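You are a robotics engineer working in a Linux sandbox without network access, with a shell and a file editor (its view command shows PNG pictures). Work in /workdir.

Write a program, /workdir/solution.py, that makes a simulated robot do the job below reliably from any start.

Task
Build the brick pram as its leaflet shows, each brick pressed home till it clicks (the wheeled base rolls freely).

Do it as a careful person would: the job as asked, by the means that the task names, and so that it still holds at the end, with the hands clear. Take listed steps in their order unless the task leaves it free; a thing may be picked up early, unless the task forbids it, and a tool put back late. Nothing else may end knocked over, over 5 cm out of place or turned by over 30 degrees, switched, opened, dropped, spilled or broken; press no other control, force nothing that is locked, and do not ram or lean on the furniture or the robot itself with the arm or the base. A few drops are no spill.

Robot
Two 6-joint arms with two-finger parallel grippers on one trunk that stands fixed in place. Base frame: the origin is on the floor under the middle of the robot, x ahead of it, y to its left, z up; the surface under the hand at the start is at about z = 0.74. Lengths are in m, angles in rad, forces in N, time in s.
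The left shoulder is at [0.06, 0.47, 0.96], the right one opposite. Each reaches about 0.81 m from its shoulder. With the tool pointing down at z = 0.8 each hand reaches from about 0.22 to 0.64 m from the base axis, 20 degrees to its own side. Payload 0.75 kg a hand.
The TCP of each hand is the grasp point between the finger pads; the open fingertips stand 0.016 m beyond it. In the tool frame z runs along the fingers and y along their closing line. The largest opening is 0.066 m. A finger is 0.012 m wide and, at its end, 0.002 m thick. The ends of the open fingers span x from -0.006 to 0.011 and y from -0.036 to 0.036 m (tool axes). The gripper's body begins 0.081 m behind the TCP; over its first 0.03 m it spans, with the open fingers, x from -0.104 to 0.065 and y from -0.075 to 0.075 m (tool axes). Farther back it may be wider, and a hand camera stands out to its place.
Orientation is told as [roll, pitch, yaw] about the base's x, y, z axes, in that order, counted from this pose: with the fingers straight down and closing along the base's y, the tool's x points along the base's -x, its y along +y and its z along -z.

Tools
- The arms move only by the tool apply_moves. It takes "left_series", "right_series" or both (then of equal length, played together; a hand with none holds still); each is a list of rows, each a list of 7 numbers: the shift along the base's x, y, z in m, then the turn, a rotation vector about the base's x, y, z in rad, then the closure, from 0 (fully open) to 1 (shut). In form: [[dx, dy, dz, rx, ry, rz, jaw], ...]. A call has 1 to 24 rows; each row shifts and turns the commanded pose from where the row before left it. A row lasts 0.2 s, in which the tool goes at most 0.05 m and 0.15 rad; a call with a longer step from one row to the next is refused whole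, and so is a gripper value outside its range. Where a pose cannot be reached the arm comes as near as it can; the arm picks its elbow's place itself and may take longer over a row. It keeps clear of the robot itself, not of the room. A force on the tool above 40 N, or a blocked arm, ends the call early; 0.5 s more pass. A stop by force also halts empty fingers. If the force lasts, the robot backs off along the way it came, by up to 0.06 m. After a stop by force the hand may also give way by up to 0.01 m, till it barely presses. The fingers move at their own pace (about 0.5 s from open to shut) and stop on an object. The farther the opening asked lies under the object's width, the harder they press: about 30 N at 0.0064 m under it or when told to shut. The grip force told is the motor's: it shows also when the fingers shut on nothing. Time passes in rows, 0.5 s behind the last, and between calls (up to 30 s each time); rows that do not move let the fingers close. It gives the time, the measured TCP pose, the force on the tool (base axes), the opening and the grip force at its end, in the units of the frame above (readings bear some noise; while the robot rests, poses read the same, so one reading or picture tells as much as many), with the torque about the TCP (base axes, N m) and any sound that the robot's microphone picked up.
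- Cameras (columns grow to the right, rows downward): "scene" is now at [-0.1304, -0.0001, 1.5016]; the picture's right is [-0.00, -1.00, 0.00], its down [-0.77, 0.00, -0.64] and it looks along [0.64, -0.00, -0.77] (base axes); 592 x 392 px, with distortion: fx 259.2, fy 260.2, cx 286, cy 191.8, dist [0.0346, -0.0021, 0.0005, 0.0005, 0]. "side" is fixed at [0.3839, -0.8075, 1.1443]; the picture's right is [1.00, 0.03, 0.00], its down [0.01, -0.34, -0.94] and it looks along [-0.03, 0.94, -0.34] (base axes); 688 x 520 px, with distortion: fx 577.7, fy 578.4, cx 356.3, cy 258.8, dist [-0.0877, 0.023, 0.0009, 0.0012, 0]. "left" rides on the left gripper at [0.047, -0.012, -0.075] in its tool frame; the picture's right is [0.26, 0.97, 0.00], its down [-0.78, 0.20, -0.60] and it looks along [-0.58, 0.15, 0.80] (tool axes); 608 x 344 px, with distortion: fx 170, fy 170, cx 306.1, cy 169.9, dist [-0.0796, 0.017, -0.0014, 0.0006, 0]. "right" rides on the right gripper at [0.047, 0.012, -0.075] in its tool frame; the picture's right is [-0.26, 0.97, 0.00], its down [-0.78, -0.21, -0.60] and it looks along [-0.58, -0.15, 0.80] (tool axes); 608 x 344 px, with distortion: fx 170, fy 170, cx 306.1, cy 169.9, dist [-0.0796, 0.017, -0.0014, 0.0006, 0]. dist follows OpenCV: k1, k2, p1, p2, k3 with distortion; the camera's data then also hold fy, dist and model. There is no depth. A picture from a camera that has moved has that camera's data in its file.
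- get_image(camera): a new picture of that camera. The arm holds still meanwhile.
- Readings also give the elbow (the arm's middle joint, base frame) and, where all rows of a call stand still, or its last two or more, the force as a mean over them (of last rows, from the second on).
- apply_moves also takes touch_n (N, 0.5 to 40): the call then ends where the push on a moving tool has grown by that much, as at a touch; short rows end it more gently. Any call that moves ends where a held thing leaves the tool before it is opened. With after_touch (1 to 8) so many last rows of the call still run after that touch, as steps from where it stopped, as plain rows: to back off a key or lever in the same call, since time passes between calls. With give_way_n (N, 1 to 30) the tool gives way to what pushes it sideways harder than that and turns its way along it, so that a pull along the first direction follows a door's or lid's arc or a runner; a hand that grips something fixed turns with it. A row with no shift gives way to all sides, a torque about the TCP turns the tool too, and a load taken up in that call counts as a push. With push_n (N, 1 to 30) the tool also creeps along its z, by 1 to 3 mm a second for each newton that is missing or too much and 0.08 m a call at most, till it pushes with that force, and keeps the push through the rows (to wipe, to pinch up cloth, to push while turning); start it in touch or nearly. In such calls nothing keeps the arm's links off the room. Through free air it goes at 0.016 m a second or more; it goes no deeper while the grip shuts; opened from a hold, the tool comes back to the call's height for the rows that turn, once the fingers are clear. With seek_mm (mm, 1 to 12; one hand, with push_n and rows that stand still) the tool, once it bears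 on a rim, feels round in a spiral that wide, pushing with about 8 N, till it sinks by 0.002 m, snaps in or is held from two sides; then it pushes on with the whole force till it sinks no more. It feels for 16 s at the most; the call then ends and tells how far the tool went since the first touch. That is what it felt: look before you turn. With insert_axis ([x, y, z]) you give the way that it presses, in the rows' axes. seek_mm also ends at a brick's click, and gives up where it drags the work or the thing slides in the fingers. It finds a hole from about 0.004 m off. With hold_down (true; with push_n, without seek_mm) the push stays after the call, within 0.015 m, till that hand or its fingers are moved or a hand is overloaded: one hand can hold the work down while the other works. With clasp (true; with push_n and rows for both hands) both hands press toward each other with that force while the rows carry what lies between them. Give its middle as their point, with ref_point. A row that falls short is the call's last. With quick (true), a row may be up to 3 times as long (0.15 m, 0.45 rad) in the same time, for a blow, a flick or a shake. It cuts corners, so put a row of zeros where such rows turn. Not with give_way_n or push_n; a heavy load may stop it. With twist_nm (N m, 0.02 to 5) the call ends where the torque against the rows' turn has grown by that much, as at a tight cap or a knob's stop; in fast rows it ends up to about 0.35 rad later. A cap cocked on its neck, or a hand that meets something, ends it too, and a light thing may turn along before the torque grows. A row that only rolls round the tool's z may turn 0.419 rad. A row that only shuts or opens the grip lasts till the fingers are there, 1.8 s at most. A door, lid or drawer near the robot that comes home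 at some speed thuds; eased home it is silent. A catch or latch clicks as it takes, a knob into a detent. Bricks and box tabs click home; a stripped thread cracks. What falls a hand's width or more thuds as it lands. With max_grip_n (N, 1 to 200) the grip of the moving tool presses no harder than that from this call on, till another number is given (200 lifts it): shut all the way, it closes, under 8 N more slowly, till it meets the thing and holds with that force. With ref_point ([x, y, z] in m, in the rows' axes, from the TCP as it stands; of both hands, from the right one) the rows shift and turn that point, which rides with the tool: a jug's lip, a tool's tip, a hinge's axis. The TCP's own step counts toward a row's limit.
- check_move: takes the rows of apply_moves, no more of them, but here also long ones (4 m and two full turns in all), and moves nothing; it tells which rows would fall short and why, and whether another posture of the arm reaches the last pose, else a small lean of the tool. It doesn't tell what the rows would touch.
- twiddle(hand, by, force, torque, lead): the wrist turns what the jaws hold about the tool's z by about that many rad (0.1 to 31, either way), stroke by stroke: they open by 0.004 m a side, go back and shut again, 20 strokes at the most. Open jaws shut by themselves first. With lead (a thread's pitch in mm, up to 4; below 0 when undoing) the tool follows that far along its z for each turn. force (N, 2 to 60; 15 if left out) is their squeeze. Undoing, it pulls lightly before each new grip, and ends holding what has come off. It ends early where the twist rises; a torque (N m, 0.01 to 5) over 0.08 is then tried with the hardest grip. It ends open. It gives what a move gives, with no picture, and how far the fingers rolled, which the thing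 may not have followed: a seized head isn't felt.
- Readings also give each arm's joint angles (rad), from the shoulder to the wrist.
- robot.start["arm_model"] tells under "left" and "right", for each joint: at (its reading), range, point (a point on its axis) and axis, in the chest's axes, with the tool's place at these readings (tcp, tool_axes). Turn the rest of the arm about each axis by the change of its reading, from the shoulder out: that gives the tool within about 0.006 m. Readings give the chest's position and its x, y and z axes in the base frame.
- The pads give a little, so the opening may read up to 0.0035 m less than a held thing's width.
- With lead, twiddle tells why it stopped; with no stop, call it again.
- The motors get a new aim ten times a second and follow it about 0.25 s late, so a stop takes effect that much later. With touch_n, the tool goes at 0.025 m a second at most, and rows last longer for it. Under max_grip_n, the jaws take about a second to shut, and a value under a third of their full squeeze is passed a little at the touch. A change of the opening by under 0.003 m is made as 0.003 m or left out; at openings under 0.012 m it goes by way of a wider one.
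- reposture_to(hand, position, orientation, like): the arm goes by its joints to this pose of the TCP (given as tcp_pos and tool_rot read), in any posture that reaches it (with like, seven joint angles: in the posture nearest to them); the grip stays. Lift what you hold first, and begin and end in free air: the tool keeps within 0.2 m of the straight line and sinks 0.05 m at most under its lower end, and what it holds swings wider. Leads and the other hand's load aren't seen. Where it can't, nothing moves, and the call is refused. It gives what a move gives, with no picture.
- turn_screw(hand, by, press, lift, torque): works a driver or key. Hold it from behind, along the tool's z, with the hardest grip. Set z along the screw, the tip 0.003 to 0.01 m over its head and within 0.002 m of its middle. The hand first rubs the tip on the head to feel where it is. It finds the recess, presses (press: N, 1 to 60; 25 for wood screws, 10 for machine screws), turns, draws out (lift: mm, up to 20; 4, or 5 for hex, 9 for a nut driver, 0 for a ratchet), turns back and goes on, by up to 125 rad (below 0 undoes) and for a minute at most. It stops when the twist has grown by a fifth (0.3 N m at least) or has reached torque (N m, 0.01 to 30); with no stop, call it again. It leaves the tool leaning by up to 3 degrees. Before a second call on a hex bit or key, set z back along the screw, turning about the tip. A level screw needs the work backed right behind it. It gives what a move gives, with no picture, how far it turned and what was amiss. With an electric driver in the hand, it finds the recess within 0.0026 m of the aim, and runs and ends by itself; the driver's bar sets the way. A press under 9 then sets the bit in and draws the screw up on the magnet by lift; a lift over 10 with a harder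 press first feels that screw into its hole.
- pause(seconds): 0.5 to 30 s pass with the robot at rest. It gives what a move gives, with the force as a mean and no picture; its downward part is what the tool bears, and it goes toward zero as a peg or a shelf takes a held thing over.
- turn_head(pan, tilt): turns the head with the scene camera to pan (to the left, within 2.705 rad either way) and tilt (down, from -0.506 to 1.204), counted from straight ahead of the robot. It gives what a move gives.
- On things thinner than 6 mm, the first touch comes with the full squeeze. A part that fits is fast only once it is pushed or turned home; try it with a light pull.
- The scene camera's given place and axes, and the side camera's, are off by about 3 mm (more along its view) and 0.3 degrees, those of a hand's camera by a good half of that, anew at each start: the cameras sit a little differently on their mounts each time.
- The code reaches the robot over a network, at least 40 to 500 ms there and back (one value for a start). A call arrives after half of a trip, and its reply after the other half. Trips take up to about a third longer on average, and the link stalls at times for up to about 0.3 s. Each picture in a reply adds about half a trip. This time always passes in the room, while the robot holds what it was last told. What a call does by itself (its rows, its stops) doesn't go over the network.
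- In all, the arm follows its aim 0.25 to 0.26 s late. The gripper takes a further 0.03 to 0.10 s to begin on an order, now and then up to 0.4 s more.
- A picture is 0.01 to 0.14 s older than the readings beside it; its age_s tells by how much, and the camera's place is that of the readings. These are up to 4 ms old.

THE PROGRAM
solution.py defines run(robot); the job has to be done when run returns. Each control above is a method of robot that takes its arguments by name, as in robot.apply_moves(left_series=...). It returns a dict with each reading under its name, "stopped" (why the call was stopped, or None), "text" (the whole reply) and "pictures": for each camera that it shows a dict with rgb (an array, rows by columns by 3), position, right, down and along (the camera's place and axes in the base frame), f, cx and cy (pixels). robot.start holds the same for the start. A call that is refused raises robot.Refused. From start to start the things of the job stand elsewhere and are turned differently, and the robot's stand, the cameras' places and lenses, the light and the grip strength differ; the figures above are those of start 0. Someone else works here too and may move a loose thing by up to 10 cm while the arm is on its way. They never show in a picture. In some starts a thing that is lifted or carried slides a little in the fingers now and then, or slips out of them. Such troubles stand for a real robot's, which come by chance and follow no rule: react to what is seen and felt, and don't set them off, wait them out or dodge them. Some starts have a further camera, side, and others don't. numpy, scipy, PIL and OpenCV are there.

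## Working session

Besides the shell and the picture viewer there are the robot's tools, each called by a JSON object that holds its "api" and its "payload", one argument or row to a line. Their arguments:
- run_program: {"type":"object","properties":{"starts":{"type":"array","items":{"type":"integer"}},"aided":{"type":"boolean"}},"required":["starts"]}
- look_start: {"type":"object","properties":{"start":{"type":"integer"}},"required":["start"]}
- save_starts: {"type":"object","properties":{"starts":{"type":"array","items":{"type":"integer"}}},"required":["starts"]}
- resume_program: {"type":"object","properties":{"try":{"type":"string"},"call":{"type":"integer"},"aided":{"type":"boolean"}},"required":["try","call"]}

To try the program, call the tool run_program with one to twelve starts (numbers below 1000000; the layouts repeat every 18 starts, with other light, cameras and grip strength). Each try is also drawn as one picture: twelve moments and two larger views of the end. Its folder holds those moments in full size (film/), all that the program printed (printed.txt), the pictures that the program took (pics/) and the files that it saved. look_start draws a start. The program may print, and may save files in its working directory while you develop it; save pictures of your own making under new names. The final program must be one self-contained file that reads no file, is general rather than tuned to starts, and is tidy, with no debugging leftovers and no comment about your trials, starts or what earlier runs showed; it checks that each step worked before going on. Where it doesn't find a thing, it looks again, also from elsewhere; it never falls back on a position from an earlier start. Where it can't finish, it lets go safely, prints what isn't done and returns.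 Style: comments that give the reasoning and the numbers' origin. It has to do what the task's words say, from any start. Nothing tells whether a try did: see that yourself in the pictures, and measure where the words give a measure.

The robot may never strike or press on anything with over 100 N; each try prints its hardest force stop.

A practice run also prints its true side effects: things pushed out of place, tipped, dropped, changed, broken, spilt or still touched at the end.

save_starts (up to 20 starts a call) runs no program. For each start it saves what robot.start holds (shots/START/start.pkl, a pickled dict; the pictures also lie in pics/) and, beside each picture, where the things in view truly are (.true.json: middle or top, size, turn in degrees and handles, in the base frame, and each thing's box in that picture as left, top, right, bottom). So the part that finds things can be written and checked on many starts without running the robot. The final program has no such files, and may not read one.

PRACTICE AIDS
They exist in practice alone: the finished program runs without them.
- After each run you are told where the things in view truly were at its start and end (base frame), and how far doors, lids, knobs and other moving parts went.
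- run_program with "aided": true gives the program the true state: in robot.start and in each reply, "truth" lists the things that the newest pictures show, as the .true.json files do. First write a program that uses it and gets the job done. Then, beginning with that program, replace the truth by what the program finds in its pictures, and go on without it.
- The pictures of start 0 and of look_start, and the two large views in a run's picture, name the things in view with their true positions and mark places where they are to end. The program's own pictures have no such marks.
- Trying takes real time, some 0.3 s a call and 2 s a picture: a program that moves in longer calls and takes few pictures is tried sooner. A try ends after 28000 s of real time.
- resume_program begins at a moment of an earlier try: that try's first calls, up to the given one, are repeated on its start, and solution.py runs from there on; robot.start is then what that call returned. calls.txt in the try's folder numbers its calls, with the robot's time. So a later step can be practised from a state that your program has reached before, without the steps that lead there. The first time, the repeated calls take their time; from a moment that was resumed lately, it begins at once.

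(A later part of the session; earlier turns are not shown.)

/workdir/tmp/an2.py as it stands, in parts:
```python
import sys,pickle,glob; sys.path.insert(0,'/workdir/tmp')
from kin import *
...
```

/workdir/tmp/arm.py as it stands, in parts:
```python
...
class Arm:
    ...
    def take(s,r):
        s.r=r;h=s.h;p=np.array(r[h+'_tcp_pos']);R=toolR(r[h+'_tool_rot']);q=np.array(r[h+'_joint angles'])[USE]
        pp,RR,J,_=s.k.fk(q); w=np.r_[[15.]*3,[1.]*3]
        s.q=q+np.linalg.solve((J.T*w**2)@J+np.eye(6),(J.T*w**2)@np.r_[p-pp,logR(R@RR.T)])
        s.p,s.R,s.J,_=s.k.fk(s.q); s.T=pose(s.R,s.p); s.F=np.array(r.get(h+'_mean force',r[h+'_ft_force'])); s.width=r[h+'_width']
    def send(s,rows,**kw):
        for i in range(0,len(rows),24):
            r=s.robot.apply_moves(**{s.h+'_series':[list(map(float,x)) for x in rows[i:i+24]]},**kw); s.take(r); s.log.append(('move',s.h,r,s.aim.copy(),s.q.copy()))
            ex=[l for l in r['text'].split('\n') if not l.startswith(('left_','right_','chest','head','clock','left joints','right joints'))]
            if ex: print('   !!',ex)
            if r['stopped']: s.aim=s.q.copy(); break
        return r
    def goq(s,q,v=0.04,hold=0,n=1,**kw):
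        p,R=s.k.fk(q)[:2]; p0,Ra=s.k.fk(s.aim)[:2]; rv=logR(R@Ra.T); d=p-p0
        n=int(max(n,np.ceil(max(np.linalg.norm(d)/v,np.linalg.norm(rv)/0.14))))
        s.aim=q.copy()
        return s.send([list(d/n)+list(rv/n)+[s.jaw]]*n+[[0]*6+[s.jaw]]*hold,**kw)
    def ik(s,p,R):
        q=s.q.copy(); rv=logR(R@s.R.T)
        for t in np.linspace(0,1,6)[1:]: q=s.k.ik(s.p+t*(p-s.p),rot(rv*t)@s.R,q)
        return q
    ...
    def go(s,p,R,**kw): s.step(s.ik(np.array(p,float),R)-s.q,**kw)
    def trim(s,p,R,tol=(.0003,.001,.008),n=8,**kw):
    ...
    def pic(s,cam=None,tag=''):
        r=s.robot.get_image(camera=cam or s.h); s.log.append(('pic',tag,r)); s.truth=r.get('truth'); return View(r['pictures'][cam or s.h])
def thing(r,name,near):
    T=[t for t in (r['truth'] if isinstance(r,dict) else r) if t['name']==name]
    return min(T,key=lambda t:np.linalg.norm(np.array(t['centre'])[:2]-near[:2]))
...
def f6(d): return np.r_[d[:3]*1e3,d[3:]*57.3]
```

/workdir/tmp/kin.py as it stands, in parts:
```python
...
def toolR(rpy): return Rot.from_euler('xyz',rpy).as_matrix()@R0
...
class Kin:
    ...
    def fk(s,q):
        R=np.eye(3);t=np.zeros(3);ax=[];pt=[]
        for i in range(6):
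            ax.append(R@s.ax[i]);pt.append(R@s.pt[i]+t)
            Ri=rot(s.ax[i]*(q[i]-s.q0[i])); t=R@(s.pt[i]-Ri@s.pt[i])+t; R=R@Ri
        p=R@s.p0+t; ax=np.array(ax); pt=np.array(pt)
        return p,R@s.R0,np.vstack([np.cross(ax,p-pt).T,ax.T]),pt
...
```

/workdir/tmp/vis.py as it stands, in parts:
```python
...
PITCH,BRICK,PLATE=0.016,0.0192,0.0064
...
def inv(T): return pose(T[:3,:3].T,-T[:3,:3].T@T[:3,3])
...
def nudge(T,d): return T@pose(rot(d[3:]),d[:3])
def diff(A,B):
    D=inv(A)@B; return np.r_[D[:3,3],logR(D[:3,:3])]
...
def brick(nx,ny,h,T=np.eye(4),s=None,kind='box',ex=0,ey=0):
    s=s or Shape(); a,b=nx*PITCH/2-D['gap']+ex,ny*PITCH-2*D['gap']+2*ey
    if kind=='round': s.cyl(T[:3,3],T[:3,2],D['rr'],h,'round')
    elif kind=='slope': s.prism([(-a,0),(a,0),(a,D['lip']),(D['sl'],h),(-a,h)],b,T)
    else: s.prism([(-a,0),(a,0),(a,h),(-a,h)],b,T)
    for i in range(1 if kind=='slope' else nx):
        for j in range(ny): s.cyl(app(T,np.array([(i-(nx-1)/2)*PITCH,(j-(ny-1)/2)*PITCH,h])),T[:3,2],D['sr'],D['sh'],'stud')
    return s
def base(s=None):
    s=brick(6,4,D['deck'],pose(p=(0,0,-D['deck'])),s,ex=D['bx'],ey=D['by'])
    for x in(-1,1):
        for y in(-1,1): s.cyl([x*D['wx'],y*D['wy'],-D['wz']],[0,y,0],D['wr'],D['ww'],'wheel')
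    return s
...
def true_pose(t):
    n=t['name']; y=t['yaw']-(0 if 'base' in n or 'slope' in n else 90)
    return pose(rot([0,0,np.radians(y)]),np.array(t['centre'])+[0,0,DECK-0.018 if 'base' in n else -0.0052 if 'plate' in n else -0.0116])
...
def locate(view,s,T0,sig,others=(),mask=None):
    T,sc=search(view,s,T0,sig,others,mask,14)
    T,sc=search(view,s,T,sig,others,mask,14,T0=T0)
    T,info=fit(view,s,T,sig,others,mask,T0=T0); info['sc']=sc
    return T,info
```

{"api": "resume_program", "payload": {
  "try": "runs/008_start0",
  "call": 51,
  "aided": true
}}

```text
start 0: the program ran to its end; ended at 124 s after 52 calls; force stops 0; side effects: pram is still touched; picture: runs/014_start0/film.png
truly, at the start (base frame, m): dark grey wheeled base middle [0.416, 0.023, 0.767], turned 2.0 degrees; blue two-by-four brick middle [0.403, -0.299, 0.761], turned 98.0 degrees; white two-by-four brick middle [0.327, 0.243, 0.761], turned 92.0 degrees; blue two-by-four brick middle [0.391, 0.215, 0.761], turned 94.0 degrees; white two-by-two brick middle [0.389, 0.363, 0.761], turned 95.0 degrees; pink two-by-two building plate middle [0.394, 0.296, 0.754], turned 87.0 degrees; blue one-by-four brick middle [0.423, -0.217, 0.761], turned 138.0 degrees; blue one-by-four brick middle [0.279, -0.152, 0.761], turned 92.0 degrees; red two-by-four brick middle [0.406, -0.145, 0.761], turned 93.0 degrees; red two-by-four brick middle [0.326, 0.342, 0.761], turned 93.0 degrees; red two-by-four sloped brick middle [0.338, -0.15, 0.761], turned 3.0 degrees; yellow round brick middle [0.269, 0.369, 0.761], turned -90.0 degrees; yellow round brick middle [0.276, -0.222, 0.761], turned 115.0 degrees; yellow one-by-four brick middle [0.27, 0.192, 0.761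], turned 92.0 degrees; black one-by-four building plate middle [0.269, 0.293, 0.754], turned -90.0 degrees; toy wheel middle [0.381, 0.063, 0.763], turned to 0.0 degrees (shut 0.0, open 360.0)
truly, at the end (base frame, m): dark grey wheeled base middle [0.406, 0.022, 0.767], turned 1.0 degrees; blue two-by-four brick middle [0.403, -0.299, 0.761], turned 98.0 degrees; white two-by-four brick middle [0.327, 0.243, 0.761], turned 92.0 degrees; blue two-by-four brick middle [0.406, 0.022, 0.793], turned 91.0 degrees; white two-by-two brick middle [0.389, 0.363, 0.761], turned 95.0 degrees; pink two-by-two building plate middle [0.394, 0.296, 0.754], turned 87.0 degrees; blue one-by-four brick middle [0.423, -0.217, 0.761], turned 138.0 degrees; blue one-by-four brick middle [0.279, -0.152, 0.761], turned 92.0 degrees; red two-by-four brick middle [0.406, -0.145, 0.761], turned 93.0 degrees; red two-by-four brick middle [0.326, 0.342, 0.761], turned 93.0 degrees; red two-by-four sloped brick middle [0.338, -0.15, 0.761], turned 3.0 degrees; yellow round brick middle [0.269, 0.369, 0.761], turned -90.0 degrees; yellow round brick middle [0.276, -0.222, 0.761], turned 115.0 degrees; yellow one-by-four brick middle [0.27, 0.192, 0.761], turned 92.0 degrees; black one-by-four building plate middle [0.269, 0.293, 0.754], turned -90.0 degrees; birch play board middle [0.396, 0.023, 0.744], turned -88.0 degrees
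truly, parts that move: toy wheel turns from 0 (shut) to 360 (open) degrees: 0 at the start, 0 to 0.4 on the way, 0.4 at the end
z0.006 rel [-0.1  0.   4.7  0.  -0.  -0.2] tcp [414.1  21.8 810.3] F [ 3.2 -3.4  0.4] ([0.416, 0.023, 0.797], 91.0, 0) ([0.416, 0.023, 0.767], 2.0, 0)
     trim [ 0.   0.  -4.4 -0.7  5.7  3.3] -> [-0.3  0.4 -1.6] [ 0.2 -0.   0.2]
     trim [ 0.   0.  -5.4  0.   4.5 -3.6] -> [-0.3  0.7 -1.5] [ 0.3 -0.   0.1]
     trim [ 0.   0.  -5.   1.1  2.8 -1.3] -> [-0.2  0.7  0. ] [0.3 0.  0.1]
     trim [ 0.   0.   0.   1.5 -3.5 -1.5] -> [ 0.6 -0.9  1.7] [-0.  -0.2 -0.3]
     trim [ 0.   0.   4.2 -0.7  0.   6.1] -> [-0.3 -0.1 -0.2] [ 0.2  0.  -0.1]
z0.006 rel [ 0.2 -0.2  6.  -0.1 -0.2 -0.1] tcp [413.9  21.8 811.4] F [ 0.8 -1.1  1. ] ([0.416, 0.023, 0.799], 91.0, 0) ([0.416, 0.023, 0.767], 2.0, 0)
down0 rel [ 0.  -0.   3.5  0.2  0.   0.3] tcp [413.2  21.9 808.8] F [-2.9  3.5  2.5] ([0.415, 0.024, 0.796], 91.0, 0) ([0.415, 0.024, 0.767], 1.0, 0)
down1 rel [-0.  -0.   3.5  0.3  0.3  0.4] tcp [415.2  23.1 809.1] F [-5.4  6.3 -0.1] ([0.417, 0.025, 0.796], 91.0, 0) ([0.417, 0.025, 0.767], 1.0, 0)
down2 rel [-0.  -0.   3.5  0.4  0.2  0.4] tcp [414.9  20.7 808.8] F [-2.8  4.6  1.9] ([0.416, 0.022, 0.796], 91.0, 0) ([0.416, 0.022, 0.767], 1.0, 0)
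down3 rel [ 0.  -0.1  3.2  0.1  0.2  0.3] tcp [413.8  20.7 808.7] F [ 5.8 -7.   0.6] ([0.415, 0.022, 0.796], 91.0, 0) ([0.415, 0.022, 0.767], 1.0, 0)
press0 rel [ 0.  -0.   3.2  0.1  0.1  0.3] tcp [412.5  20.5 808.8] F [ 2.4 -2.7  0.4] ([0.414, 0.022, 0.796], 91.0, 0) ([0.414, 0.022, 0.767], 1.0, 0)
press1 rel [ 0.  -0.   3.2  0.1  0.2  0.4] tcp [411.2  20.6 808.5] F [ 4.7 -5.3  6.5] ([0.412, 0.022, 0.796], 91.0, 0) ([0.412, 0.022, 0.767], 1.0, 0)
press2 rel [ 0.  -0.   3.2  0.2  0.4  0.4] tcp [409.4  20.8 808.5] F [-3.   2.7  3.6] ([0.411, 0.022, 0.796], 91.0, 0) ([0.411, 0.022, 0.767], 1.0, 0)
press3 rel [ 0.  -0.1  3.2  0.1  0.5  0.4] tcp [409.5  20.8 808.4] F [-2.5  2.5  9.1] ([0.411, 0.022, 0.796], 91.0, 0) ([0.411, 0.022, 0.767], 1.0, 0)
press4 rel [ 0.  -0.   3.1  0.2  0.4  0.4] tcp [409.2  20.7 808.2] F [-0.5 -0.2 14.3] ([0.41, 0.022, 0.796], 91.0, 0) ([0.41, 0.022, 0.767], 1.0, 0)
press5 rel [ 0.  -0.   2.8  0.4  0.3  0.3] tcp [408.1  20.5 807.9] F [ 3.8 -5.8 21.3] ([0.409, 0.022, 0.795], 91.0, 0) ([0.409, 0.022, 0.767], 1.0, 0)
press6 rel [-0.  -0.1  1.1  0.5  0.5  0.3] tcp [407.   20.7 806.1] F [ 2.3 -4.3 22.6] ([0.408, 0.022, 0.794], 91.0, 0) ([0.408, 0.022, 0.767], 1.0, 0)
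press7 rel [-0.  -0.1  0.4  0.4  0.4  0.3] tcp [405.   20.6 805.2] F [-2.1  0.3 24.1] ([0.406, 0.022, 0.793], 91.0, 0) ([0.406, 0.022, 0.767], 1.0, 0)
```

```bash
cd /workdir; cat $(ls -d runs/* | tail -1)/printed.txt
```

```text
a rel [-1.3  3.  31.2  1.9 -1.1  0.3] tcp [412.   24.6 836.4] F [-4.3  5.2 -1.1] ([0.414, 0.026, 0.824], 92.0, 2) ([0.416, 0.023, 0.767], 2.0, 0)
     trim [-10.6  15.3  20.8  33.9 -52.4 -21.4] -> [-1.3  0.  -0.1] [ 0.1 -0.1  0.3]
     trim [-1.7  0.   0.   0.  -3.9 -7.1] -> [-0.9  0.8 -2.7] [ 0.2  0.1 -0.1]
     trim [ 0.   0.  -9.3 -1.1  6.   2.9] -> [ 0.5  1.9 -1.1] [ 0.5 -0.1  0.1]
     trim [ 0.   0.  -4.3  8.2  0.  -4.1] -> [ 0.1 -0.3 -0.1] [-0.1  0.1  0.1]
z0.016 rel [-0.8 -1.  15.4 -0.2  0.5  0.2] tcp [413.6  21.3 821.2] F [ 2.3 -3.6  0.8] ([0.415, 0.023, 0.808], 92.0, 1) ([0.416, 0.023, 0.767], 2.0, 0)
     trim [  0.    0.   21.6  -3.6 -27.   -2.8] -> [ 0.2  0.7 -1.9] [-0.4  0.3 -0.2]
     trim [ 4.1  0.  -6.7 -9.2  6.8 10.5] -> [-0.6  0.6  0.1] [ 0.   0.2 -0.2]
     trim [ 0.   0.   0.   0.  -4.1  4.1] -> [ 0.1 -0.1  1. ] [-0.1 -0.   0.2]
z0.009 rel [-0.1 -0.8 10.3 -0.2  0.   0. ] tcp [414.1  21.9 815.8] F [-3.8  5.   0.8] ([0.415, 0.023, 0.803], 91.0, 0) ([0.416, 0.023, 0.767], 2.0, 0)
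     trim [  0.    0.   14.6  -1.2 -17.2   0. ] -> [ 0.3 -1.5  0.9] [-0.5 -0.3 -0. ]
     trim [ 0.   0.   3.  -3.6  2.9  1.6] -> [-0.3  0.8  0.1] [ 0.1 -0.1 -0.1]
     trim [ 0.   0.   0.   1.3 -3.9  0.9] -> [-0.7  0.6 -0.1] [ 0.1 -0.  -0.1]
     trim [ 0.   0.   0.  -0.9 -4.3  1.3] -> [ 0.1 -0.3 -0.9] [-0.1 -0.3 -0.1]
     trim [ 0.   0.  -3.1  0.   5.8  1.3] -> [ 0.3 -0.5  0.2] [-0.1 -0.3 -0.1]
     trim [0.  0.  0.  0.  3.  1.5] -> [ 0.3 -0.7  0.4] [-0.1 -0.4 -0.1]
     trim [ 0.   0.   0.  -1.   3.7  1.9] -> [ 0.4 -0.8  0.3] [-0.1 -0.4 -0.1]
     trim [ 0.   0.   0.  -0.9  4.5  2.1] -> [ 0.1 -0.5 -1.1] [-0.1 -0.4 -0.1]
z0.006 rel [-0.1  0.   4.7  0.  -0.  -0.2] tcp [414.1  21.8 810.3] F [ 3.2 -3.4  0.4] ([0.416, 0.023, 0.797], 91.0, 0) ([0.416, 0.023, 0.767], 2.0, 0)
     trim [ 0.   0.  -4.4 -0.7  5.7  3.3] -> [-0.3  0.4 -1.6] [ 0.2 -0.   0.2]
     trim [ 0.   0.  -5.4  0.   4.5 -3.6] -> [-0.3  0.7 -1.5] [ 0.3 -0.   0.1]
     trim [ 0.   0.  -5.   1.1  2.8 -1.3] -> [-0.2  0.7  0. ] [0.3 0.  0.1]
     trim [ 0.   0.   0.   1.5 -3.5 -1.5] -> [ 0.6 -0.9  1.7] [-0.  -0.2 -0.3]
     trim [ 0.   0.   4.2 -0.7  0.   6.1] -> [-0.3 -0.1 -0.2] [ 0.2  0.  -0.1]
z0.006 rel [ 0.2 -0.2  6.  -0.1 -0.2 -0.1] tcp [413.9  21.8 811.4] F [ 0.8 -1.1  1. ] ([0.416, 0.023, 0.799], 91.0, 0) ([0.416, 0.023, 0.767], 2.0, 0)
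down0 rel [ 0.  -0.   3.5  0.2  0.   0.3] tcp [413.2  21.9 808.8] F [-2.9  3.5  2.5] ([0.415, 0.024, 0.796], 91.0, 0) ([0.415, 0.024, 0.767], 1.0, 0)
down1 rel [-0.  -0.   3.5  0.3  0.3  0.4] tcp [415.2  23.1 809.1] F [-5.4  6.3 -0.1] ([0.417, 0.025, 0.796], 91.0, 0) ([0.417, 0.025, 0.767], 1.0, 0)
down2 rel [-0.  -0.   3.5  0.4  0.2  0.4] tcp [414.9  20.7 808.8] F [-2.8  4.6  1.9] ([0.416, 0.022, 0.796], 91.0, 0) ([0.416, 0.022, 0.767], 1.0, 0)
down3 rel [ 0.  -0.1  3.2  0.1  0.2  0.3] tcp [413.8  20.7 808.7] F [ 5.8 -7.   0.6] ([0.415, 0.022, 0.796], 91.0, 0) ([0.415, 0.022, 0.767], 1.0, 0)
press0 rel [ 0.  -0.   3.2  0.1  0.1  0.3] tcp [412.5  20.5 808.8] F [ 2.4 -2.7  0.4] ([0.414, 0.022, 0.796], 91.0, 0) ([0.414, 0.022, 0.767], 1.0, 0)
press1 rel [ 0.  -0.   3.2  0.1  0.2  0.4] tcp [411.2  20.6 808.5] F [ 4.7 -5.3  6.5] ([0.412, 0.022, 0.796], 91.0, 0) ([0.412, 0.022, 0.767], 1.0, 0)
press2 rel [ 0.  -0.   3.2  0.2  0.4  0.4] tcp [409.4  20.8 808.5] F [-3.   2.7  3.6] ([0.411, 0.022, 0.796], 91.0, 0) ([0.411, 0.022, 0.767], 1.0, 0)
press3 rel [ 0.  -0.1  3.2  0.1  0.5  0.4] tcp [409.5  20.8 808.4] F [-2.5  2.5  9.1] ([0.411, 0.022, 0.796], 91.0, 0) ([0.411, 0.022, 0.767], 1.0, 0)
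press4 rel [ 0.  -0.   3.1  0.2  0.4  0.4] tcp [409.2  20.7 808.2] F [-0.5 -0.2 14.3] ([0.41, 0.022, 0.796], 91.0, 0) ([0.41, 0.022, 0.767], 1.0, 0)
press5 rel [ 0.  -0.   2.8  0.4  0.3  0.3] tcp [408.1  20.5 807.9] F [ 3.8 -5.8 21.3] ([0.409, 0.022, 0.795], 91.0, 0) ([0.409, 0.022, 0.767], 1.0, 0)
press6 rel [-0.  -0.1  1.1  0.5  0.5  0.3] tcp [407.   20.7 806.1] F [ 2.3 -4.3 22.6] ([0.408, 0.022, 0.794], 91.0, 0) ([0.408, 0.022, 0.767], 1.0, 0)
press7 rel [-0.  -0.1  0.4  0.4  0.4  0.3] tcp [405.   20.6 805.2] F [-2.1  0.3 24.1] ([0.406, 0.022, 0.793], 91.0, 0) ([0.406, 0.022, 0.767], 1.0, 0)
```

```bash
cd /workdir; cat > solution.py <<'E'
import sys; sys.path.insert(0,'/workdir/tmp')
from arm import *
def run(robot):
    log=[]; a=Arm(robot,'left',log); a.jaw=1.; a.verbose=False
    B=brick(2,4,BRICK); S=base()
    try:
        a.send([[0,0,0.02,0,0,0,1]])
        p=a.p+[0,0,0.02]; r=robot.reposture_to(hand='left',position=list(p),orientation=a.r['left_tool_rot']); a.aim=a.k.ik(p,toolR(a.r['left_tool_rot']),a.q); a.take(r)
        st={}
        def look(tag):
            v=a.pic(tag=tag)
            mask=np.zeros((v.h,v.w),np.float32)
            cv2.fillPoly(mask,[np.array([[0,135],[283,122],[270,200],[200,344],[0,344]]),np.array([[345,138],[608,260],[608,344],[340,344],[332,170]])],1)
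            tb=thing(a.truth,'blue two-by-four brick',a.p); ts=thing(a.truth,'dark grey wheeled base',a.p)
            Tb=st.get('b',inv(v.T)@true_pose(tb)); Ts=inv(v.T)@st.get('s',true_pose(ts))
            Tb,_=locate(v,B,Tb,[.004]*3+[.06]*3); Ts,_=locate(v,S,Ts,[.004]*3+[.06]*3,others=[(B,Tb)],mask=mask)
            st['b']=Tb; st['s']=v.T@Ts; st['rel']=diff(Ts,Tb); st['hb']=inv(a.T)@v.T@Tb
            print('%-6s'%tag,f6(st['rel']),a.p*1e3,a.F,ts['centre'][:2],ts['yaw'])
        def target(d): return nudge(st['s'],np.array(d))@inv(st['hb'])
        look('a'); T=target([0,0,.012,0,0,0]); a.trim(T[:3,3],T[:3,:3],n=3); look('b')
        KP=np.array([250,255,250,110,110,110.])
        for o in ([1,0,0,0,0],[0,1,0,0,0],[1.6,0,0,0,0],[0,1.6,0,0,0],[2.4,0,0,0,0],[0,-2.4,0,0,0],[1,1,0,0,0],[0,0,0,0,3],[0,0,0,3,0],[0,0,3,0,0],[0,0,0,0,0]):
            print(o)
            T=target(np.r_[o[0]*1e-3,o[1]*1e-3,0.0065,np.radians(o[2:])]); a.trim(T[:3,3],T[:3,:3],n=6); look('hover')
            n=st['s'][:3,2]
            a.goq(a.ik(a.k.fk(a.aim)[0]-n*0.004,a.k.fk(a.aim)[1]),n=8,hold=2); look('d4')
            a.goq(a.ik(a.k.fk(a.aim)[0]-n*0.006,a.k.fk(a.aim)[1]),n=8,hold=2); look('d10')
            if any(o):
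                a.go(a.p+n*0.012,a.R); look('up')
        for i in range(10):
            dq=a.J.T@np.r_[-n*5,0,0,0]/KP
            a.goq(a.aim+dq,n=3,hold=2); look('press%d'%i)
            if a.r['stopped']: break
        a.pic('side')
    finally:
        pickle.dump((robot.start,log),open('log.pkl','wb'))
E
```

```text
(no output)
```

{"api": "resume_program", "payload": {
  "try": "runs/008_start0",
  "call": 51,
  "aided": true
}}

```text
start 0: the program ran to its end; ended at 292 s after 169 calls; force stops 0; side effects: pram is still touched; picture: runs/015_start0/film.png
truly, at the start (base frame, m): dark grey wheeled base middle [0.416, 0.023, 0.767], turned 2.0 degrees; blue two-by-four brick middle [0.403, -0.299, 0.761], turned 98.0 degrees; white two-by-four brick middle [0.327, 0.243, 0.761], turned 92.0 degrees; blue two-by-four brick middle [0.391, 0.215, 0.761], turned 94.0 degrees; white two-by-two brick middle [0.389, 0.363, 0.761], turned 95.0 degrees; pink two-by-two building plate middle [0.394, 0.296, 0.754], turned 87.0 degrees; blue one-by-four brick middle [0.423, -0.217, 0.761], turned 138.0 degrees; blue one-by-four brick middle [0.279, -0.152, 0.761], turned 92.0 degrees; red two-by-four brick middle [0.406, -0.145, 0.761], turned 93.0 degrees; red two-by-four brick middle [0.326, 0.342, 0.761], turned 93.0 degrees; red two-by-four sloped brick middle [0.338, -0.15, 0.761], turned 3.0 degrees; yellow round brick middle [0.269, 0.369, 0.761], turned -90.0 degrees; yellow round brick middle [0.276, -0.222, 0.761], turned 115.0 degrees; yellow one-by-four brick middle [0.27, 0.192, 0.761], turned 92.0 degrees; black one-by-four building plate middle [0.269, 0.293, 0.754], turned -90.0 degrees; toy wheel middle [0.381,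 0.063, 0.763], turned to 0.0 degrees (shut 0.0, open 360.0)
truly, at the end (base frame, m): dark grey wheeled base middle [0.42, 0.039, 0.767], turned 3.0 degrees; blue two-by-four brick middle [0.403, -0.299, 0.761], turned 98.0 degrees; white two-by-four brick middle [0.327, 0.243, 0.761], turned 92.0 degrees; blue two-by-four brick middle [0.421, 0.039, 0.796], turned 93.0 degrees; white two-by-two brick middle [0.389, 0.363, 0.761], turned 95.0 degrees; pink two-by-two building plate middle [0.394, 0.296, 0.754], turned 87.0 degrees; blue one-by-four brick middle [0.423, -0.218, 0.761], turned 138.0 degrees; blue one-by-four brick middle [0.279, -0.152, 0.761], turned 92.0 degrees; red two-by-four brick middle [0.406, -0.145, 0.761], turned 93.0 degrees; red two-by-four brick middle [0.326, 0.342, 0.761], turned 93.0 degrees; red two-by-four sloped brick middle [0.338, -0.15, 0.761], turned 3.0 degrees; yellow round brick middle [0.269, 0.369, 0.761], turned -90.0 degrees; yellow round brick middle [0.276, -0.222, 0.761], turned 115.0 degrees; yellow one-by-four brick middle [0.27, 0.192, 0.761], turned 92.0 degrees; black one-by-four building plate middle [0.269, 0.293, 0.754], turned -90.0 degrees; toy wheel middle [0.456, 0.001, 0.763], turned to 32.7 degrees (shut 0.0, open 360.0)
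truly, parts that move: toy wheel turns from 0 (shut) to 360 (open) degrees: 0 at the start, 0 to 56 on the way, 32.7 at the end
1  3.4  0.3  0.1  0.3] [428.3  25.9 818. ] [-0.3 -0.4 -2.7] [0.43, 0.027] 1.0
[0, 0, 0, 0, 3]
hover  [ 0.  -0.   3.4  0.3  0.1  0.3] [427.7  27.  819.1] [ 6.1 -8.  -1.2] [0.429, 0.028] 4.0
d4     [ 0.  -0.1  3.4  0.3  0.2  0.2] [427.6  27.4 816.9] [ 2.9 -3.7 -1.8] [0.429, 0.029] 4.0
d10    [-0.1 -0.   3.3  0.3  0.3  0.3] [429.   25.6 817.3] [ 4.1 -5.3 -0.7] [0.43, 0.027] 4.0
up     [-0.  -0.1  3.4  0.4  0.2  0.3] [431.1  27.1 829.9] [ 4.8 -6.  -1.4] [0.433, 0.027] 4.0
[0, 0, 0, 3, 0]
hover  [ 0.  -0.   3.3  0.3  0.3  0.3] [431.8  27.4 832.2] [-7.5  6.6 -0.6] [0.431, 0.028] 3.0
d4     [-0.1  0.   3.3  0.3  0.3  0.3] [432.8  26.9 831.7] [-2.   2.   0.3] [0.432, 0.027] 3.0
d10    [-0.   0.   3.3  0.3  0.4  0.3] [433.6  25.9 828.6] [ 0.8 -0.3  1.4] [0.433, 0.026] 3.0
up     [-0.  -0.   3.4  0.4 -0.1  0.3] [434.9  26.3 843.7] [-1.  -0.4 -2.5] [0.436, 0.027] 3.0
[0, 0, 3, 0, 0]
hover  [ 0.  -0.   3.3  0.2  0.2  0.3] [435.3  26.  844.7] [ 3.4 -3.2  0.4] [0.434, 0.029] 4.0
d4     [ 0.  -0.   3.3  0.2  0.1  0.3] [434.7  26.6 838.5] [ 3.6 -4.1  0.2] [0.434, 0.029] 4.0
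d10    [ 0.  -0.1  3.4  0.2  0.1  0.3] [434.1  27.4 833. ] [ 0.4 -0.5 -0.4] [0.433, 0.03] 4.0
up     [-0.1 -0.1  3.5  0.3  0.1  0.3] [433.9  29.2 848.1] [ 0.1  0.3 -2.2] [0.434, 0.031] 4.0
[0, 0, 0, 0, 0]
hover  [-0.1 -0.1  3.5  0.4  0.1  0.3] [434.6  27.8 855.5] [ 1.2 -2.1 -0.4] [0.434, 0.03] 3.0
d4     [-0.1 -0.   3.4  0.4  0.2  0.3] [435.8  27.1 853.6] [ 4.4 -4.8 -0.2] [0.436, 0.029] 3.0
d10    [-0.1 -0.1  3.4  0.2  0.2  0.3] [435.   28.3 845.5] [ 4.4 -5.1 -0.6] [0.435, 0.03] 3.0
press0 [-0.1 -0.   3.4  0.3  0.3  0.4] [433.6  30.2 838.5] [ 2.8 -3.3 -0.9] [0.433, 0.032] 3.0
press1 [-0.1 -0.1  3.4  0.3  0.4  0.4] [432.6  30.8 836.7] [ 3.1 -2.8  0.1] [0.432, 0.033] 3.0
press2 [ 0.  -0.   3.4  0.2  0.2  0.4] [430.7  32.2 833.2] [-0.1  0.5  0.1] [0.43, 0.035] 3.0
press3 [0.  0.  3.3 0.2 0.2 0.3] [429.9  33.1 828.6] [ 1.4 -1.5  0.8] [0.428, 0.036] 3.0
press4 [ 0.  -0.   3.3  0.1  0.3  0.4] [427.5  35.1 819.2] [-2.5  3.1  0.3] [0.426, 0.039] 3.0
press5 [-0.2  0.1  6.4  3.7  4.3  0.5] [425.6  36.4 811.7] [ 1.5 -1.4  1. ] [0.425, 0.039] 3.0
press6 [0.1 0.  4.  4.  4.9 0. ] [423.1  36.4 809.2] [ 1.8 -2.5  6.1] [0.422, 0.039] 3.0
press7 [ 0.1 -0.1  3.6  4.1  5.1 -0.1] [421.8  36.2 808.6] [-3.8  3.5  9.2] [0.421, 0.039] 3.0
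press8 [ 0.1 -0.   3.2  3.7  5.1 -0. ] [421.2  35.9 808.3] [-3.5  2.6 13.8] [0.421, 0.039] 3.0
press9 [ 0.1 -0.1  3.   3.3  4.8  0. ] [421.1  36.  808. ] [-3.9  3.9 17.2] [0.421, 0.039] 3.0
```

```bash
cd /workdir; cat $(ls -d runs/* | tail -1)/printed.txt
```

```text
a      [-1.5  3.4 31.9  2.  -1.   0.2] [411.8  24.8 837.1] [-4.4  5.2 -1.1] [0.416, 0.023] 2.0
b      [-1.3 -0.4 10.5 -0.1  0.7  0.2] [413.3  21.9 816. ] [-3.7  4.1  0.4] [0.416, 0.023] 2.0
[1, 0, 0, 0, 0]
hover  [ 0.6 -0.2  4.9 -0.4  0.4  0.2] [414.7  21.8 810.5] [ 1.8 -2.2  1.7] [0.416, 0.023] 2.0
d4     [ 0.9 -0.6  4.3 -0.   0.  -0.1] [415.9  21.5 809.4] [ 4.6 -5.6  9.4] [0.416, 0.023] 2.0
d10    [ 0.9 -0.6  4.4 -0.1 -0.3 -0.1] [418.5  21.6 809.6] [ 3.8 -3.  13.2] [0.419, 0.023] 2.0
up     [ 2.8  0.5 12.8  0.1 -0.4 -0. ] [418.9  23.3 817.7] [ 0.7 -0.2 -2.8] [0.418, 0.023] 2.0
[0, 1, 0, 0, 0]
hover  [-0.9  1.5  4.6  0.3  0.3 -0.4] [415.5  23.5 809.7] [-3.2  4.6 -0.9] [0.418, 0.023] 2.0
d4     [-0.4  0.6  4.5  0.1  0.3 -0.4] [416.1  23.  810. ] [ 1.6 -1.8  0.8] [0.418, 0.023] 2.0
d10    [-0.4  0.6  4.2 -0.3  0.1 -0.5] [417.7  22.9 809.5] [-1.7  2.9  6.4] [0.42, 0.023] 2.0
up     [ 1.9  3.9 16.2  0.3 -0.1 -0.5] [419.3  26.5 821.3] [-0.6 -0.1 -3.2] [0.419, 0.023] 2.0
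[1.6, 0, 0, 0, 0]
hover  [ 2.2 -0.1  4.8 -0.1  0.2 -0. ] [420.1  22.1 810.5] [ 2.6 -3.4 -0.7] [0.419, 0.023] 2.0
d4     [ 2.3 -0.7  4.5 -0.2 -0.4 -0.1] [421.2  21.6 809.8] [ 3.8 -3.5  7.1] [0.42, 0.023] 2.0
d10    [ 2.3 -0.9  4.4 -0.2 -0.6 -0.2] [422.4  21.7 809.7] [-0.7  2.6  7.2] [0.422, 0.024] 2.0
up     [ 3.7  0.3 16.4 -0.1 -1.  -0.1] [423.2  22.8 821.6] [ 1.4 -1.9 -2.5] [0.421, 0.023] 2.0
[0, 1.6, 0, 0, 0]
hover  [-1.4 -0.1  8.6 -0.2 -0.2 -0.1] [418.8  22.8 812.5] [-5.5  6.1  0.4] [0.422, 0.023] 2.0
d4     [-1.7  0.   6.4 -0.1 -0.  -0.1] [418.6  22.2 812. ] [-4.   4.8  0.5] [0.422, 0.023] 2.0
d10    [-1.5 -0.7  4.3 -0.2 -0.  -0.2] [419.1  21.9 809.6] [-2.5  3.9  5. ] [0.422, 0.023] 2.0
up     [-0.6  0.5 18.3 -0.2 -0.4  0.2] [420.2  23.2 823.7] [ 1.  -2.5 -2.4] [0.422, 0.024] 1.0
[2.4, 0, 0, 0, 0]
hover  [ 2.5 -1.6  7.2 -0.5  0.3  0.1] [423.8  21.2 813. ] [-5.4  7.1  0.2] [0.422, 0.024] 1.0
d4     [ 2.5 -2.   4.7 -1.   0.  -0. ] [424.   21.3 809.8] [-1.9  2.8  3. ] [0.423, 0.024] 1.0
d10    [ 2.5 -2.1  4.7 -1.1 -0.3  0.1] [426.5  21.3 809.7] [1.2 0.8 8.6] [0.426, 0.024] 1.0
up     [ 3.6 -1.5 17.4 -0.1 -0.7 -0. ] [427.2  21.6 822.3] [-0.3 -0.1 -2.2] [0.425, 0.024] 1.0
[0, -2.4, 0, 0, 0]
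hover  [-1.3 -1.2  4.7  0.6  0.8 -0. ] [423.1  21.1 810.3] [ 1.9 -2.9  4.1] [0.426, 0.024] 1.0
d4     [-1.4 -1.4  4.6  0.4  0.5  0.2] [424.3  21.1 809.8] [ 2.1 -0.6  9.1] [0.427, 0.024] 1.0
d10    [-1.4 -2.4  4.7 -0.9  0.3  0.3] [425.5  20.7 809.6] [ 2.5 -0.2 11.2] [0.428, 0.024] 1.0
up     [ 0.6 -1.8 18.1 -0.2  0.   0.2] [425.6  21.3 822.3] [ 3.3 -3.8 -1.5] [0.427, 0.024] 1.0
[1, 1, 0, 0, 0]
hover  [-0.8  1.   4.7  0.3  0.2 -0. ] [425.5  23.8 809.8] [-6.   7.1 -0.4] [0.428, 0.024] 1.0
d4     [0.1 0.  3.8 0.2 0.3 0.1] [426.4  22.2 809.2] [ 0.8 -1.1  1.3] [0.427, 0.024] 1.0
d10    [-0.1 -0.1  3.4  0.1  0.2  0.4] [427.3  22.5 808.6] [-1.9  3.9  7.4] [0.429, 0.024] 1.0
up     [-0.  -0.1  3.4  0.3  0.1  0.3] [428.3  25.9 818. ] [-0.3 -0.4 -2.7] [0.43, 0.027] 1.0
[0, 0, 0, 0, 3]
hover  [ 0.  -0.   3.4  0.3  0.1  0.3] [427.7  27.  819.1] [ 6.1 -8.  -1.2] [0.429, 0.028] 4.0
d4     [ 0.  -0.1  3.4  0.3  0.2  0.2] [427.6  27.4 816.9] [ 2.9 -3.7 -1.8] [0.429, 0.029] 4.0
d10    [-0.1 -0.   3.3  0.3  0.3  0.3] [429.   25.6 817.3] [ 4.1 -5.3 -0.7] [0.43, 0.027] 4.0
up     [-0.  -0.1  3.4  0.4  0.2  0.3] [431.1  27.1 829.9] [ 4.8 -6.  -1.4] [0.433, 0.027] 4.0
[0, 0, 0, 3, 0]
hover  [ 0.  -0.   3.3  0.3  0.3  0.3] [431.8  27.4 832.2] [-7.5  6.6 -0.6] [0.431, 0.028] 3.0
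d4     [-0.1  0.   3.3  0.3  0.3  0.3] [432.8  26.9 831.7] [-2.   2.   0.3] [0.432, 0.027] 3.0
d10    [-0.   0.   3.3  0.3  0.4  0.3] [433.6  25.9 828.6] [ 0.8 -0.3  1.4] [0.433, 0.026] 3.0
up     [-0.  -0.   3.4  0.4 -0.1  0.3] [434.9  26.3 843.7] [-1.  -0.4 -2.5] [0.436, 0.027] 3.0
[0, 0, 3, 0, 0]
hover  [ 0.  -0.   3.3  0.2  0.2  0.3] [435.3  26.  844.7] [ 3.4 -3.2  0.4] [0.434, 0.029] 4.0
d4     [ 0.  -0.   3.3  0.2  0.1  0.3] [434.7  26.6 838.5] [ 3.6 -4.1  0.2] [0.434, 0.029] 4.0
d10    [ 0.  -0.1  3.4  0.2  0.1  0.3] [434.1  27.4 833. ] [ 0.4 -0.5 -0.4] [0.433, 0.03] 4.0
up     [-0.1 -0.1  3.5  0.3  0.1  0.3] [433.9  29.2 848.1] [ 0.1  0.3 -2.2] [0.434, 0.031] 4.0
[0, 0, 0, 0, 0]
hover  [-0.1 -0.1  3.5  0.4  0.1  0.3] [434.6  27.8 855.5] [ 1.2 -2.1 -0.4] [0.434, 0.03] 3.0
d4     [-0.1 -0.   3.4  0.4  0.2  0.3] [435.8  27.1 853.6] [ 4.4 -4.8 -0.2] [0.436, 0.029] 3.0
d10    [-0.1 -0.1  3.4  0.2  0.2  0.3] [435.   28.3 845.5] [ 4.4 -5.1 -0.6] [0.435, 0.03] 3.0
press0 [-0.1 -0.   3.4  0.3  0.3  0.4] [433.6  30.2 838.5] [ 2.8 -3.3 -0.9] [0.433, 0.032] 3.0
press1 [-0.1 -0.1  3.4  0.3  0.4  0.4] [432.6  30.8 836.7] [ 3.1 -2.8  0.1] [0.432, 0.033] 3.0
press2 [ 0.  -0.   3.4  0.2  0.2  0.4] [430.7  32.2 833.2] [-0.1  0.5  0.1] [0.43, 0.035] 3.0
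press3 [0.  0.  3.3 0.2 0.2 0.3] [429.9  33.1 828.6] [ 1.4 -1.5  0.8] [0.428, 0.036] 3.0
press4 [ 0.  -0.   3.3  0.1  0.3  0.4] [427.5  35.1 819.2] [-2.5  3.1  0.3] [0.426, 0.039] 3.0
press5 [-0.2  0.1  6.4  3.7  4.3  0.5] [425.6  36.4 811.7] [ 1.5 -1.4  1. ] [0.425, 0.039] 3.0
press6 [0.1 0.  4.  4.  4.9 0. ] [423.1  36.4 809.2] [ 1.8 -2.5  6.1] [0.422, 0.039] 3.0
press7 [ 0.1 -0.1  3.6  4.1  5.1 -0.1] [421.8  36.2 808.6] [-3.8  3.5  9.2] [0.421, 0.039] 3.0
press8 [ 0.1 -0.   3.2  3.7  5.1 -0. ] [421.2  35.9 808.3] [-3.5  2.6 13.8] [0.421, 0.039] 3.0
press9 [ 0.1 -0.1  3.   3.3  4.8  0. ] [421.1  36.  808. ] [-3.9  3.9 17.2] [0.421, 0.039] 3.0
```

```bash
cd /workdir; cat > tmp/an.py <<'E'
import sys,pickle,glob; sys.path.insert(0,'/workdir/tmp')
from kin import *
np.set_printoptions(precision=1,suppress=True,linewidth=200)
st,log=pickle.load(open('runs/015_start0/log.pkl','rb'))
M=[l for l in log if l[0]=='move']
f=lambda v:' '.join('%5.1f'%x for x in v*1e3)
k=Kin(st,'left')
for a,b in list(zip(M[:-1],M[1:]))[60:112]:
    J=k.fk(b[4])[2]; r=b[2]
    tau=J.T@np.r_[r['left_ft_force'],r['left_moment']]
    print(f(b[3]-a[3]),'|',f(b[4]-a[4]),'|',f(b[3]-b[4]),'|',' '.join('%5.2f'%x for x in tau),'%.1f'%(b[2]['clock']-a[2]['clock']))
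E
python3 tmp/an.py
```

```text
  4.4   0.0  -5.0 -10.5   7.8   3.9 |   2.4  -0.1  -0.1 -10.2   4.9   4.9 |   6.6   2.7 -24.9   0.6   5.9   7.3 |  0.26  0.71  1.93  0.08  1.61 -0.01 1.5
  0.0   0.0   0.5   5.4   0.0  -5.0 |   0.1   1.7  -3.0   3.7   4.0  -0.3 |   6.4   1.0 -21.4   2.2   1.9   2.6 |  0.39  0.90  1.91  0.09  1.57  0.01 1.3
  0.0   0.0  -3.0   0.0   0.0   0.0 |   0.3   0.5  -1.3  -0.7   0.2   0.2 |   6.1   0.5 -23.1   2.9   1.7   2.4 |  0.10  1.53  2.46 -0.01  1.76 -0.02 1.5
  0.3   5.3   3.1   0.1  -8.4   0.0 |   0.4   2.4  -2.7   0.6  -7.1   0.1 |   6.1   3.4 -17.3   2.3   0.3   2.3 |  0.24 -1.23 -0.75  0.06 -0.07 -0.05 3.6
  0.5   8.3   4.0   0.1 -12.3   0.1 |  -0.9   1.4  -0.6  -1.9  -2.0   0.8 |   7.5  10.4 -12.7   4.3 -10.0   1.7 | -0.83 -4.10 -1.22 -0.22  1.01  0.01 3.6
 -8.1 -68.5 -19.2  -5.3  40.5   1.5 |  -5.4 -14.2  -4.0   0.6  25.6  -4.4 |   4.8 -43.9 -27.8  -1.6   4.8   7.6 |  0.27  1.46  0.68  0.05 -0.11  0.01 2.2
  0.0   0.0  -8.0  -0.6  14.0  47.1 |  -0.5  -4.9  -9.5  -0.4  10.8  45.5 |   5.3 -39.0 -26.4  -1.9   8.0   9.2 |  0.31  0.31 -0.96  0.11 -1.23  0.02 2.3
  0.0   0.0  21.9   4.4 -10.6   0.0 |  -0.2  -3.6  14.5   1.2  -5.8   0.7 |   5.6 -35.4 -19.0   1.3   3.2   8.6 |  0.53 -0.31 -1.82  0.19 -1.78 -0.03 1.3
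  0.0   0.0   0.0   0.0  -4.5   0.0 |  -0.4  -1.3   7.1   1.3  -4.5  -0.4 |   6.0 -34.1 -26.1   0.1   3.2   9.0 | -0.12  0.79 -0.48 -0.04 -0.94  0.02 1.3
  0.0   0.0  -3.4   0.0  -3.8   0.0 |  -0.1  -0.0  -4.4   0.3   2.1  -0.0 |   6.1 -34.1 -25.1  -0.3  -2.7   9.0 | -0.21  1.79  1.10 -0.12  0.14 -0.01 1.3
  0.0   0.0   0.0   0.0  -0.4   0.0 |   0.1  -1.4  -3.0   0.6   2.1   0.0 |   6.0 -32.7 -22.0  -0.9  -5.1   9.0 |  0.11  1.43  0.73  0.01 -0.01  0.02 1.4
  0.0   0.0  12.1  -1.2  -5.6   0.0 |  -0.5   0.3  13.0   0.7 -13.7   0.4 |   6.5 -33.0 -22.9  -2.7   3.0   8.6 |  0.22 -0.60 -2.13  0.09 -1.88  0.02 1.4
  0.4   4.1   5.5   0.0  -9.6   0.0 |  -0.0  -2.1  11.6  -0.8 -11.8  -0.1 |   6.9 -26.8 -29.0  -1.9   5.2   8.7 |  0.24  0.67 -0.44  0.04 -0.78 -0.02 3.6
  0.5   6.5   7.6   0.1 -14.1   0.1 |   0.1  -0.7   0.0   0.2 -10.9  -0.1 |   7.3 -19.6 -21.5  -1.9   2.0   8.8 |  0.34 -0.44 -1.42  0.16 -1.21  0.01 3.7
 -5.2 -38.6 -15.5   0.0  31.3  -3.0 |  -4.7 -12.4 -18.6   0.6  31.5  -4.9 |   6.7 -45.8 -18.4  -2.5   1.8  10.6 |  0.12 -0.09 -1.43  0.03 -1.43 -0.02 1.8
-18.5  77.6 -62.3  48.6  59.3 -32.6 | -18.4  27.7 -49.0  43.6  51.4 -32.3 |   6.7   4.2 -31.7   2.4   9.8  10.4 |  0.36  1.27  2.15  0.07  1.62  0.05 2.2
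  0.0   0.0  -7.0   4.1   5.7   0.1 |   0.1   0.9  -7.9  -0.1   8.1   0.4 |   6.6   3.2 -30.9   6.7   7.4  10.0 |  0.71  1.44  2.26  0.12  1.66  0.00 1.3
  0.0   0.0  -3.9   1.1   0.0   0.6 |   0.0   1.7  -6.7   8.2   3.1  -1.6 |   6.5   1.5 -28.1  -0.5   4.3  12.2 | -0.24  0.57  1.04 -0.16  0.87 -0.04 1.4
  0.0   0.0  -3.2  -5.5   0.0   1.2 |  -0.7   0.3  -0.2   0.2  -0.1   1.6 |   7.2   1.3 -31.1  -6.2   4.4  11.8 |  0.56  1.15  1.60  0.15  1.15 -0.03 1.3
  0.0   0.0  -0.9   0.6   0.0   0.1 |  -0.2   0.8  -1.6  -0.1   0.7  -0.1 |   7.4   0.5 -30.5  -5.5   3.7  12.0 | -0.52  1.08  1.52 -0.18  1.11  0.01 1.3
  0.0   0.0  -1.8  -0.0   0.0   0.0 |   0.0  -0.1  -1.5   0.1   0.0   1.5 |   7.4   0.5 -30.7  -5.6   3.7  10.5 |  0.85  1.47  2.44  0.21  1.84  0.01 1.3
  0.7   3.5   6.6   0.1 -10.1  -0.1 |  -0.7   1.7  -1.6   0.1  -4.2   0.0 |   8.8   2.3 -22.5  -5.5  -2.2  10.3 |  0.31 -0.17  0.48  0.08  0.68  0.01 3.7
  1.1   5.6   9.1   0.2 -14.7  -0.2 |   0.1   3.4   3.8   0.1 -13.5   0.5 |   9.7   4.6 -17.2  -5.5  -3.4   9.6 | -0.09 -0.55 -0.41  0.03 -0.10  0.01 3.7
 -5.8 -60.6 -31.2   0.7  40.2   2.2 |  -0.8 -15.0 -21.8  -4.3  32.7  -0.5 |   4.7 -41.0 -26.7  -0.5   4.1  12.3 |  0.57  1.35  0.69  0.18 -0.07  0.01 2.0
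 11.1  96.4 -111.4 -29.6  96.4  11.6 |   4.5  40.8 -88.9 -24.9  82.7  14.3 |  11.4  14.5 -49.2  -5.1  17.9   9.7 | -0.59  1.61  2.28 -0.23  1.77 -0.01 2.2
 -0.8   7.0 -13.2   0.0   6.6  -4.6 |   1.4   7.0 -11.7  -7.9   7.1   1.1 |   9.2  14.4 -50.6   2.8  17.4   4.0 |  0.11  1.54  2.46  0.04  2.05  0.01 1.3
  2.5   0.0  14.3   3.9 -18.1  -1.4 |   2.3   8.7  -3.9   2.2   0.5  -4.9 |   9.4   5.6 -32.4   4.5  -1.2   7.4 |  0.37  1.38  2.09  0.09  1.77 -0.00 1.3
  0.0   0.0 -17.2   5.6  20.7  -1.3 |   0.6   0.3  -3.0   8.5   2.9  -2.9 |   8.8   5.3 -46.6   1.6  16.6   9.0 |  0.44  1.99  2.29  0.06  1.56 -0.03 1.4
  0.0   0.0  -4.3  -6.9   4.1   4.8 |   0.5   0.1 -10.5  -0.2   9.0  -0.5 |   8.3   5.2 -40.3  -5.1  11.7  14.3 |  0.20  1.65  2.42  0.02  1.95 -0.01 1.3
  0.0   0.0  -3.8  -2.4   0.0   1.3 |  -0.6   8.6 -14.5  -3.8   5.0   8.0 |   8.9  -3.4 -29.6  -3.7   6.6   7.6 | -0.32 -0.66 -1.00 -0.06 -0.81  0.02 1.6
  0.5  -0.1  13.4   0.0 -13.4  -0.2 |   0.0   0.5  19.8   0.3 -17.5  -1.5 |   9.4  -3.9 -36.1  -4.0  10.8   8.9 | -0.31 -0.72 -1.09 -0.08 -0.87 -0.00 3.6
  0.8   0.8  18.4   0.0 -19.2  -0.3 |   0.1   1.0  16.5  -0.6 -14.0   0.7 |  10.1  -4.2 -34.1  -3.3   5.6   8.0 |  0.20  0.72  0.30  0.04 -0.04  0.02 3.6
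 -5.9 -42.8 -31.9  -0.2  42.2   2.1 |  -0.9 -17.8 -15.4  -2.7  35.0  -0.5 |   5.1 -29.1 -50.6  -0.8  12.7  10.5 | -0.17  1.20  0.58 -0.01 -0.08  0.00 2.0
  0.0   0.0   2.3  -2.7  10.5  -6.9 |  -0.6  -5.2  -3.6  -2.1   9.5   0.0 |   5.6 -23.9 -44.8  -1.4  13.7   3.6 | -0.31  0.51 -0.22 -0.08 -0.67  0.01 2.0
  0.0   0.0  28.3   5.6 -19.5  -2.3 |  -0.5  -4.9  28.6   1.1 -16.6  -8.7 |   6.1 -19.0 -45.1   3.1  10.8  10.0 | -0.31  0.26 -1.32 -0.08 -1.76  0.00 1.5
  0.0   0.0 -12.3   1.9   5.1   2.1 |  -0.2  -2.6 -13.2   0.2   8.7   0.1 |   6.4 -16.4 -44.2   4.7   7.2  12.0 | -0.01  1.73  1.52 -0.07  0.74 -0.03 1.3
  0.0   0.0  23.2   1.3 -12.9   0.3 |   0.6   1.5  29.1   0.7 -24.5   3.7 |   5.8 -17.9 -50.0   5.3  18.9   8.6 | -0.06  0.69 -0.18 -0.05 -0.68 -0.01 1.3
  0.0   0.0 -22.4   0.0   8.1  -1.1 |  -0.3  -1.3 -26.6   5.0  16.2   1.6 |   6.1 -16.6 -45.8   0.3  10.8   6.0 | -0.25  0.44 -0.75 -0.08 -1.19  0.04 1.3
  0.0   0.0   0.0  -5.6  -4.1  -1.2 |   0.2  -1.1 -12.5  -0.5   4.6   0.3 |   5.9 -15.5 -33.3  -4.8   2.0   4.5 |  0.25  0.08 -0.29  0.11 -0.38  0.01 1.4
  0.5  -0.5  14.3   0.0 -13.8  -0.2 |  -0.7  -0.5   7.2   0.1 -14.1  -0.2 |   7.1 -15.5 -26.1  -4.8   2.3   4.5 | -0.25 -0.31 -1.24 -0.04 -1.32 -0.01 3.7
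  0.8   0.1  19.7   0.0 -19.9  -0.3 |  -0.1   0.8  25.6  -0.9 -20.8  -0.7 |   8.0 -16.2 -32.0  -3.9   3.3   4.9 |  0.44  0.57 -0.48  0.19 -0.91 -0.02 3.7
  0.9  11.4   5.9   0.2  -0.2   0.0 |  -0.1  -0.2  23.9  -0.8 -15.3  -5.5 |   9.0  -4.7 -49.9  -3.0  18.4  10.4 | -0.00  0.72  0.20  0.01 -0.23 -0.00 2.6
  0.9  11.3   5.9   0.2  -0.2  -0.0 |   1.0   0.7   4.8  -1.1  -0.3   0.6 |   9.0   5.9 -48.9  -1.7  18.5   9.8 | -0.75 -0.27 -0.77 -0.22 -0.70  0.03 2.6
  0.9  11.3   5.8   0.2  -0.3  -0.0 |   0.8   1.4   9.3   0.1  -0.2   0.4 |   9.1  15.8 -52.3  -1.6  18.4   9.4 | -0.02  0.67  0.57  0.01  0.25  0.01 2.7
  0.9  11.2   5.8   0.2  -0.4  -0.0 |   0.2   3.8   8.2  -0.5  -6.1  -1.0 |   9.8  23.2 -54.7  -0.9  24.1  10.4 | -0.32 -0.52 -0.72 -0.09 -0.49 -0.03 2.7
  0.9  11.2   5.8   0.2  -0.4  -0.0 |   2.4  18.2  -3.3  -4.4   6.8   2.8 |   8.3  16.3 -45.7   3.7  16.8   7.6 | -0.08  0.06  0.56 -0.01  0.64 -0.02 2.6
  0.9  11.2   5.7   0.3  -0.6  -0.0 |   0.0   7.7  10.8   2.9  -7.5  -0.2 |   9.2  19.7 -50.9   1.1  23.8   7.9 |  0.30 -1.48 -1.33  0.18 -0.62 -0.01 2.6
  0.9  11.1   5.6   0.2  -0.7  -0.0 |   1.6   2.7   3.8   5.0   1.4   0.2 |   8.5  28.1 -49.1  -3.7  21.6   7.7 | -0.02 -5.13 -3.50  0.17 -1.01  0.05 2.6
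  0.9  11.1   5.6   0.2  -0.8  -0.0 |   1.6  -1.1   4.4   1.1  -1.3  -1.4 |   7.8  40.4 -48.0  -4.6  22.1   9.1 |  0.39 -4.36 -1.62  0.23  0.62  0.02 2.6
  0.9  11.1   5.5   0.2  -0.8  -0.0 |   1.2   3.3  -5.3  -0.2   5.0   1.9 |   7.5  48.2 -37.1  -4.2  16.3   7.2 |  0.63 -7.31 -3.00  0.41  0.75  0.10 2.7
  0.9  11.1   5.5   0.2  -0.8  -0.0 |   0.2   4.4  -7.4  -0.6   6.6   1.4 |   8.2  54.9 -24.1  -3.5   8.8   5.8 |  0.15 -9.85 -4.02  0.27  1.09  0.12 2.6
```

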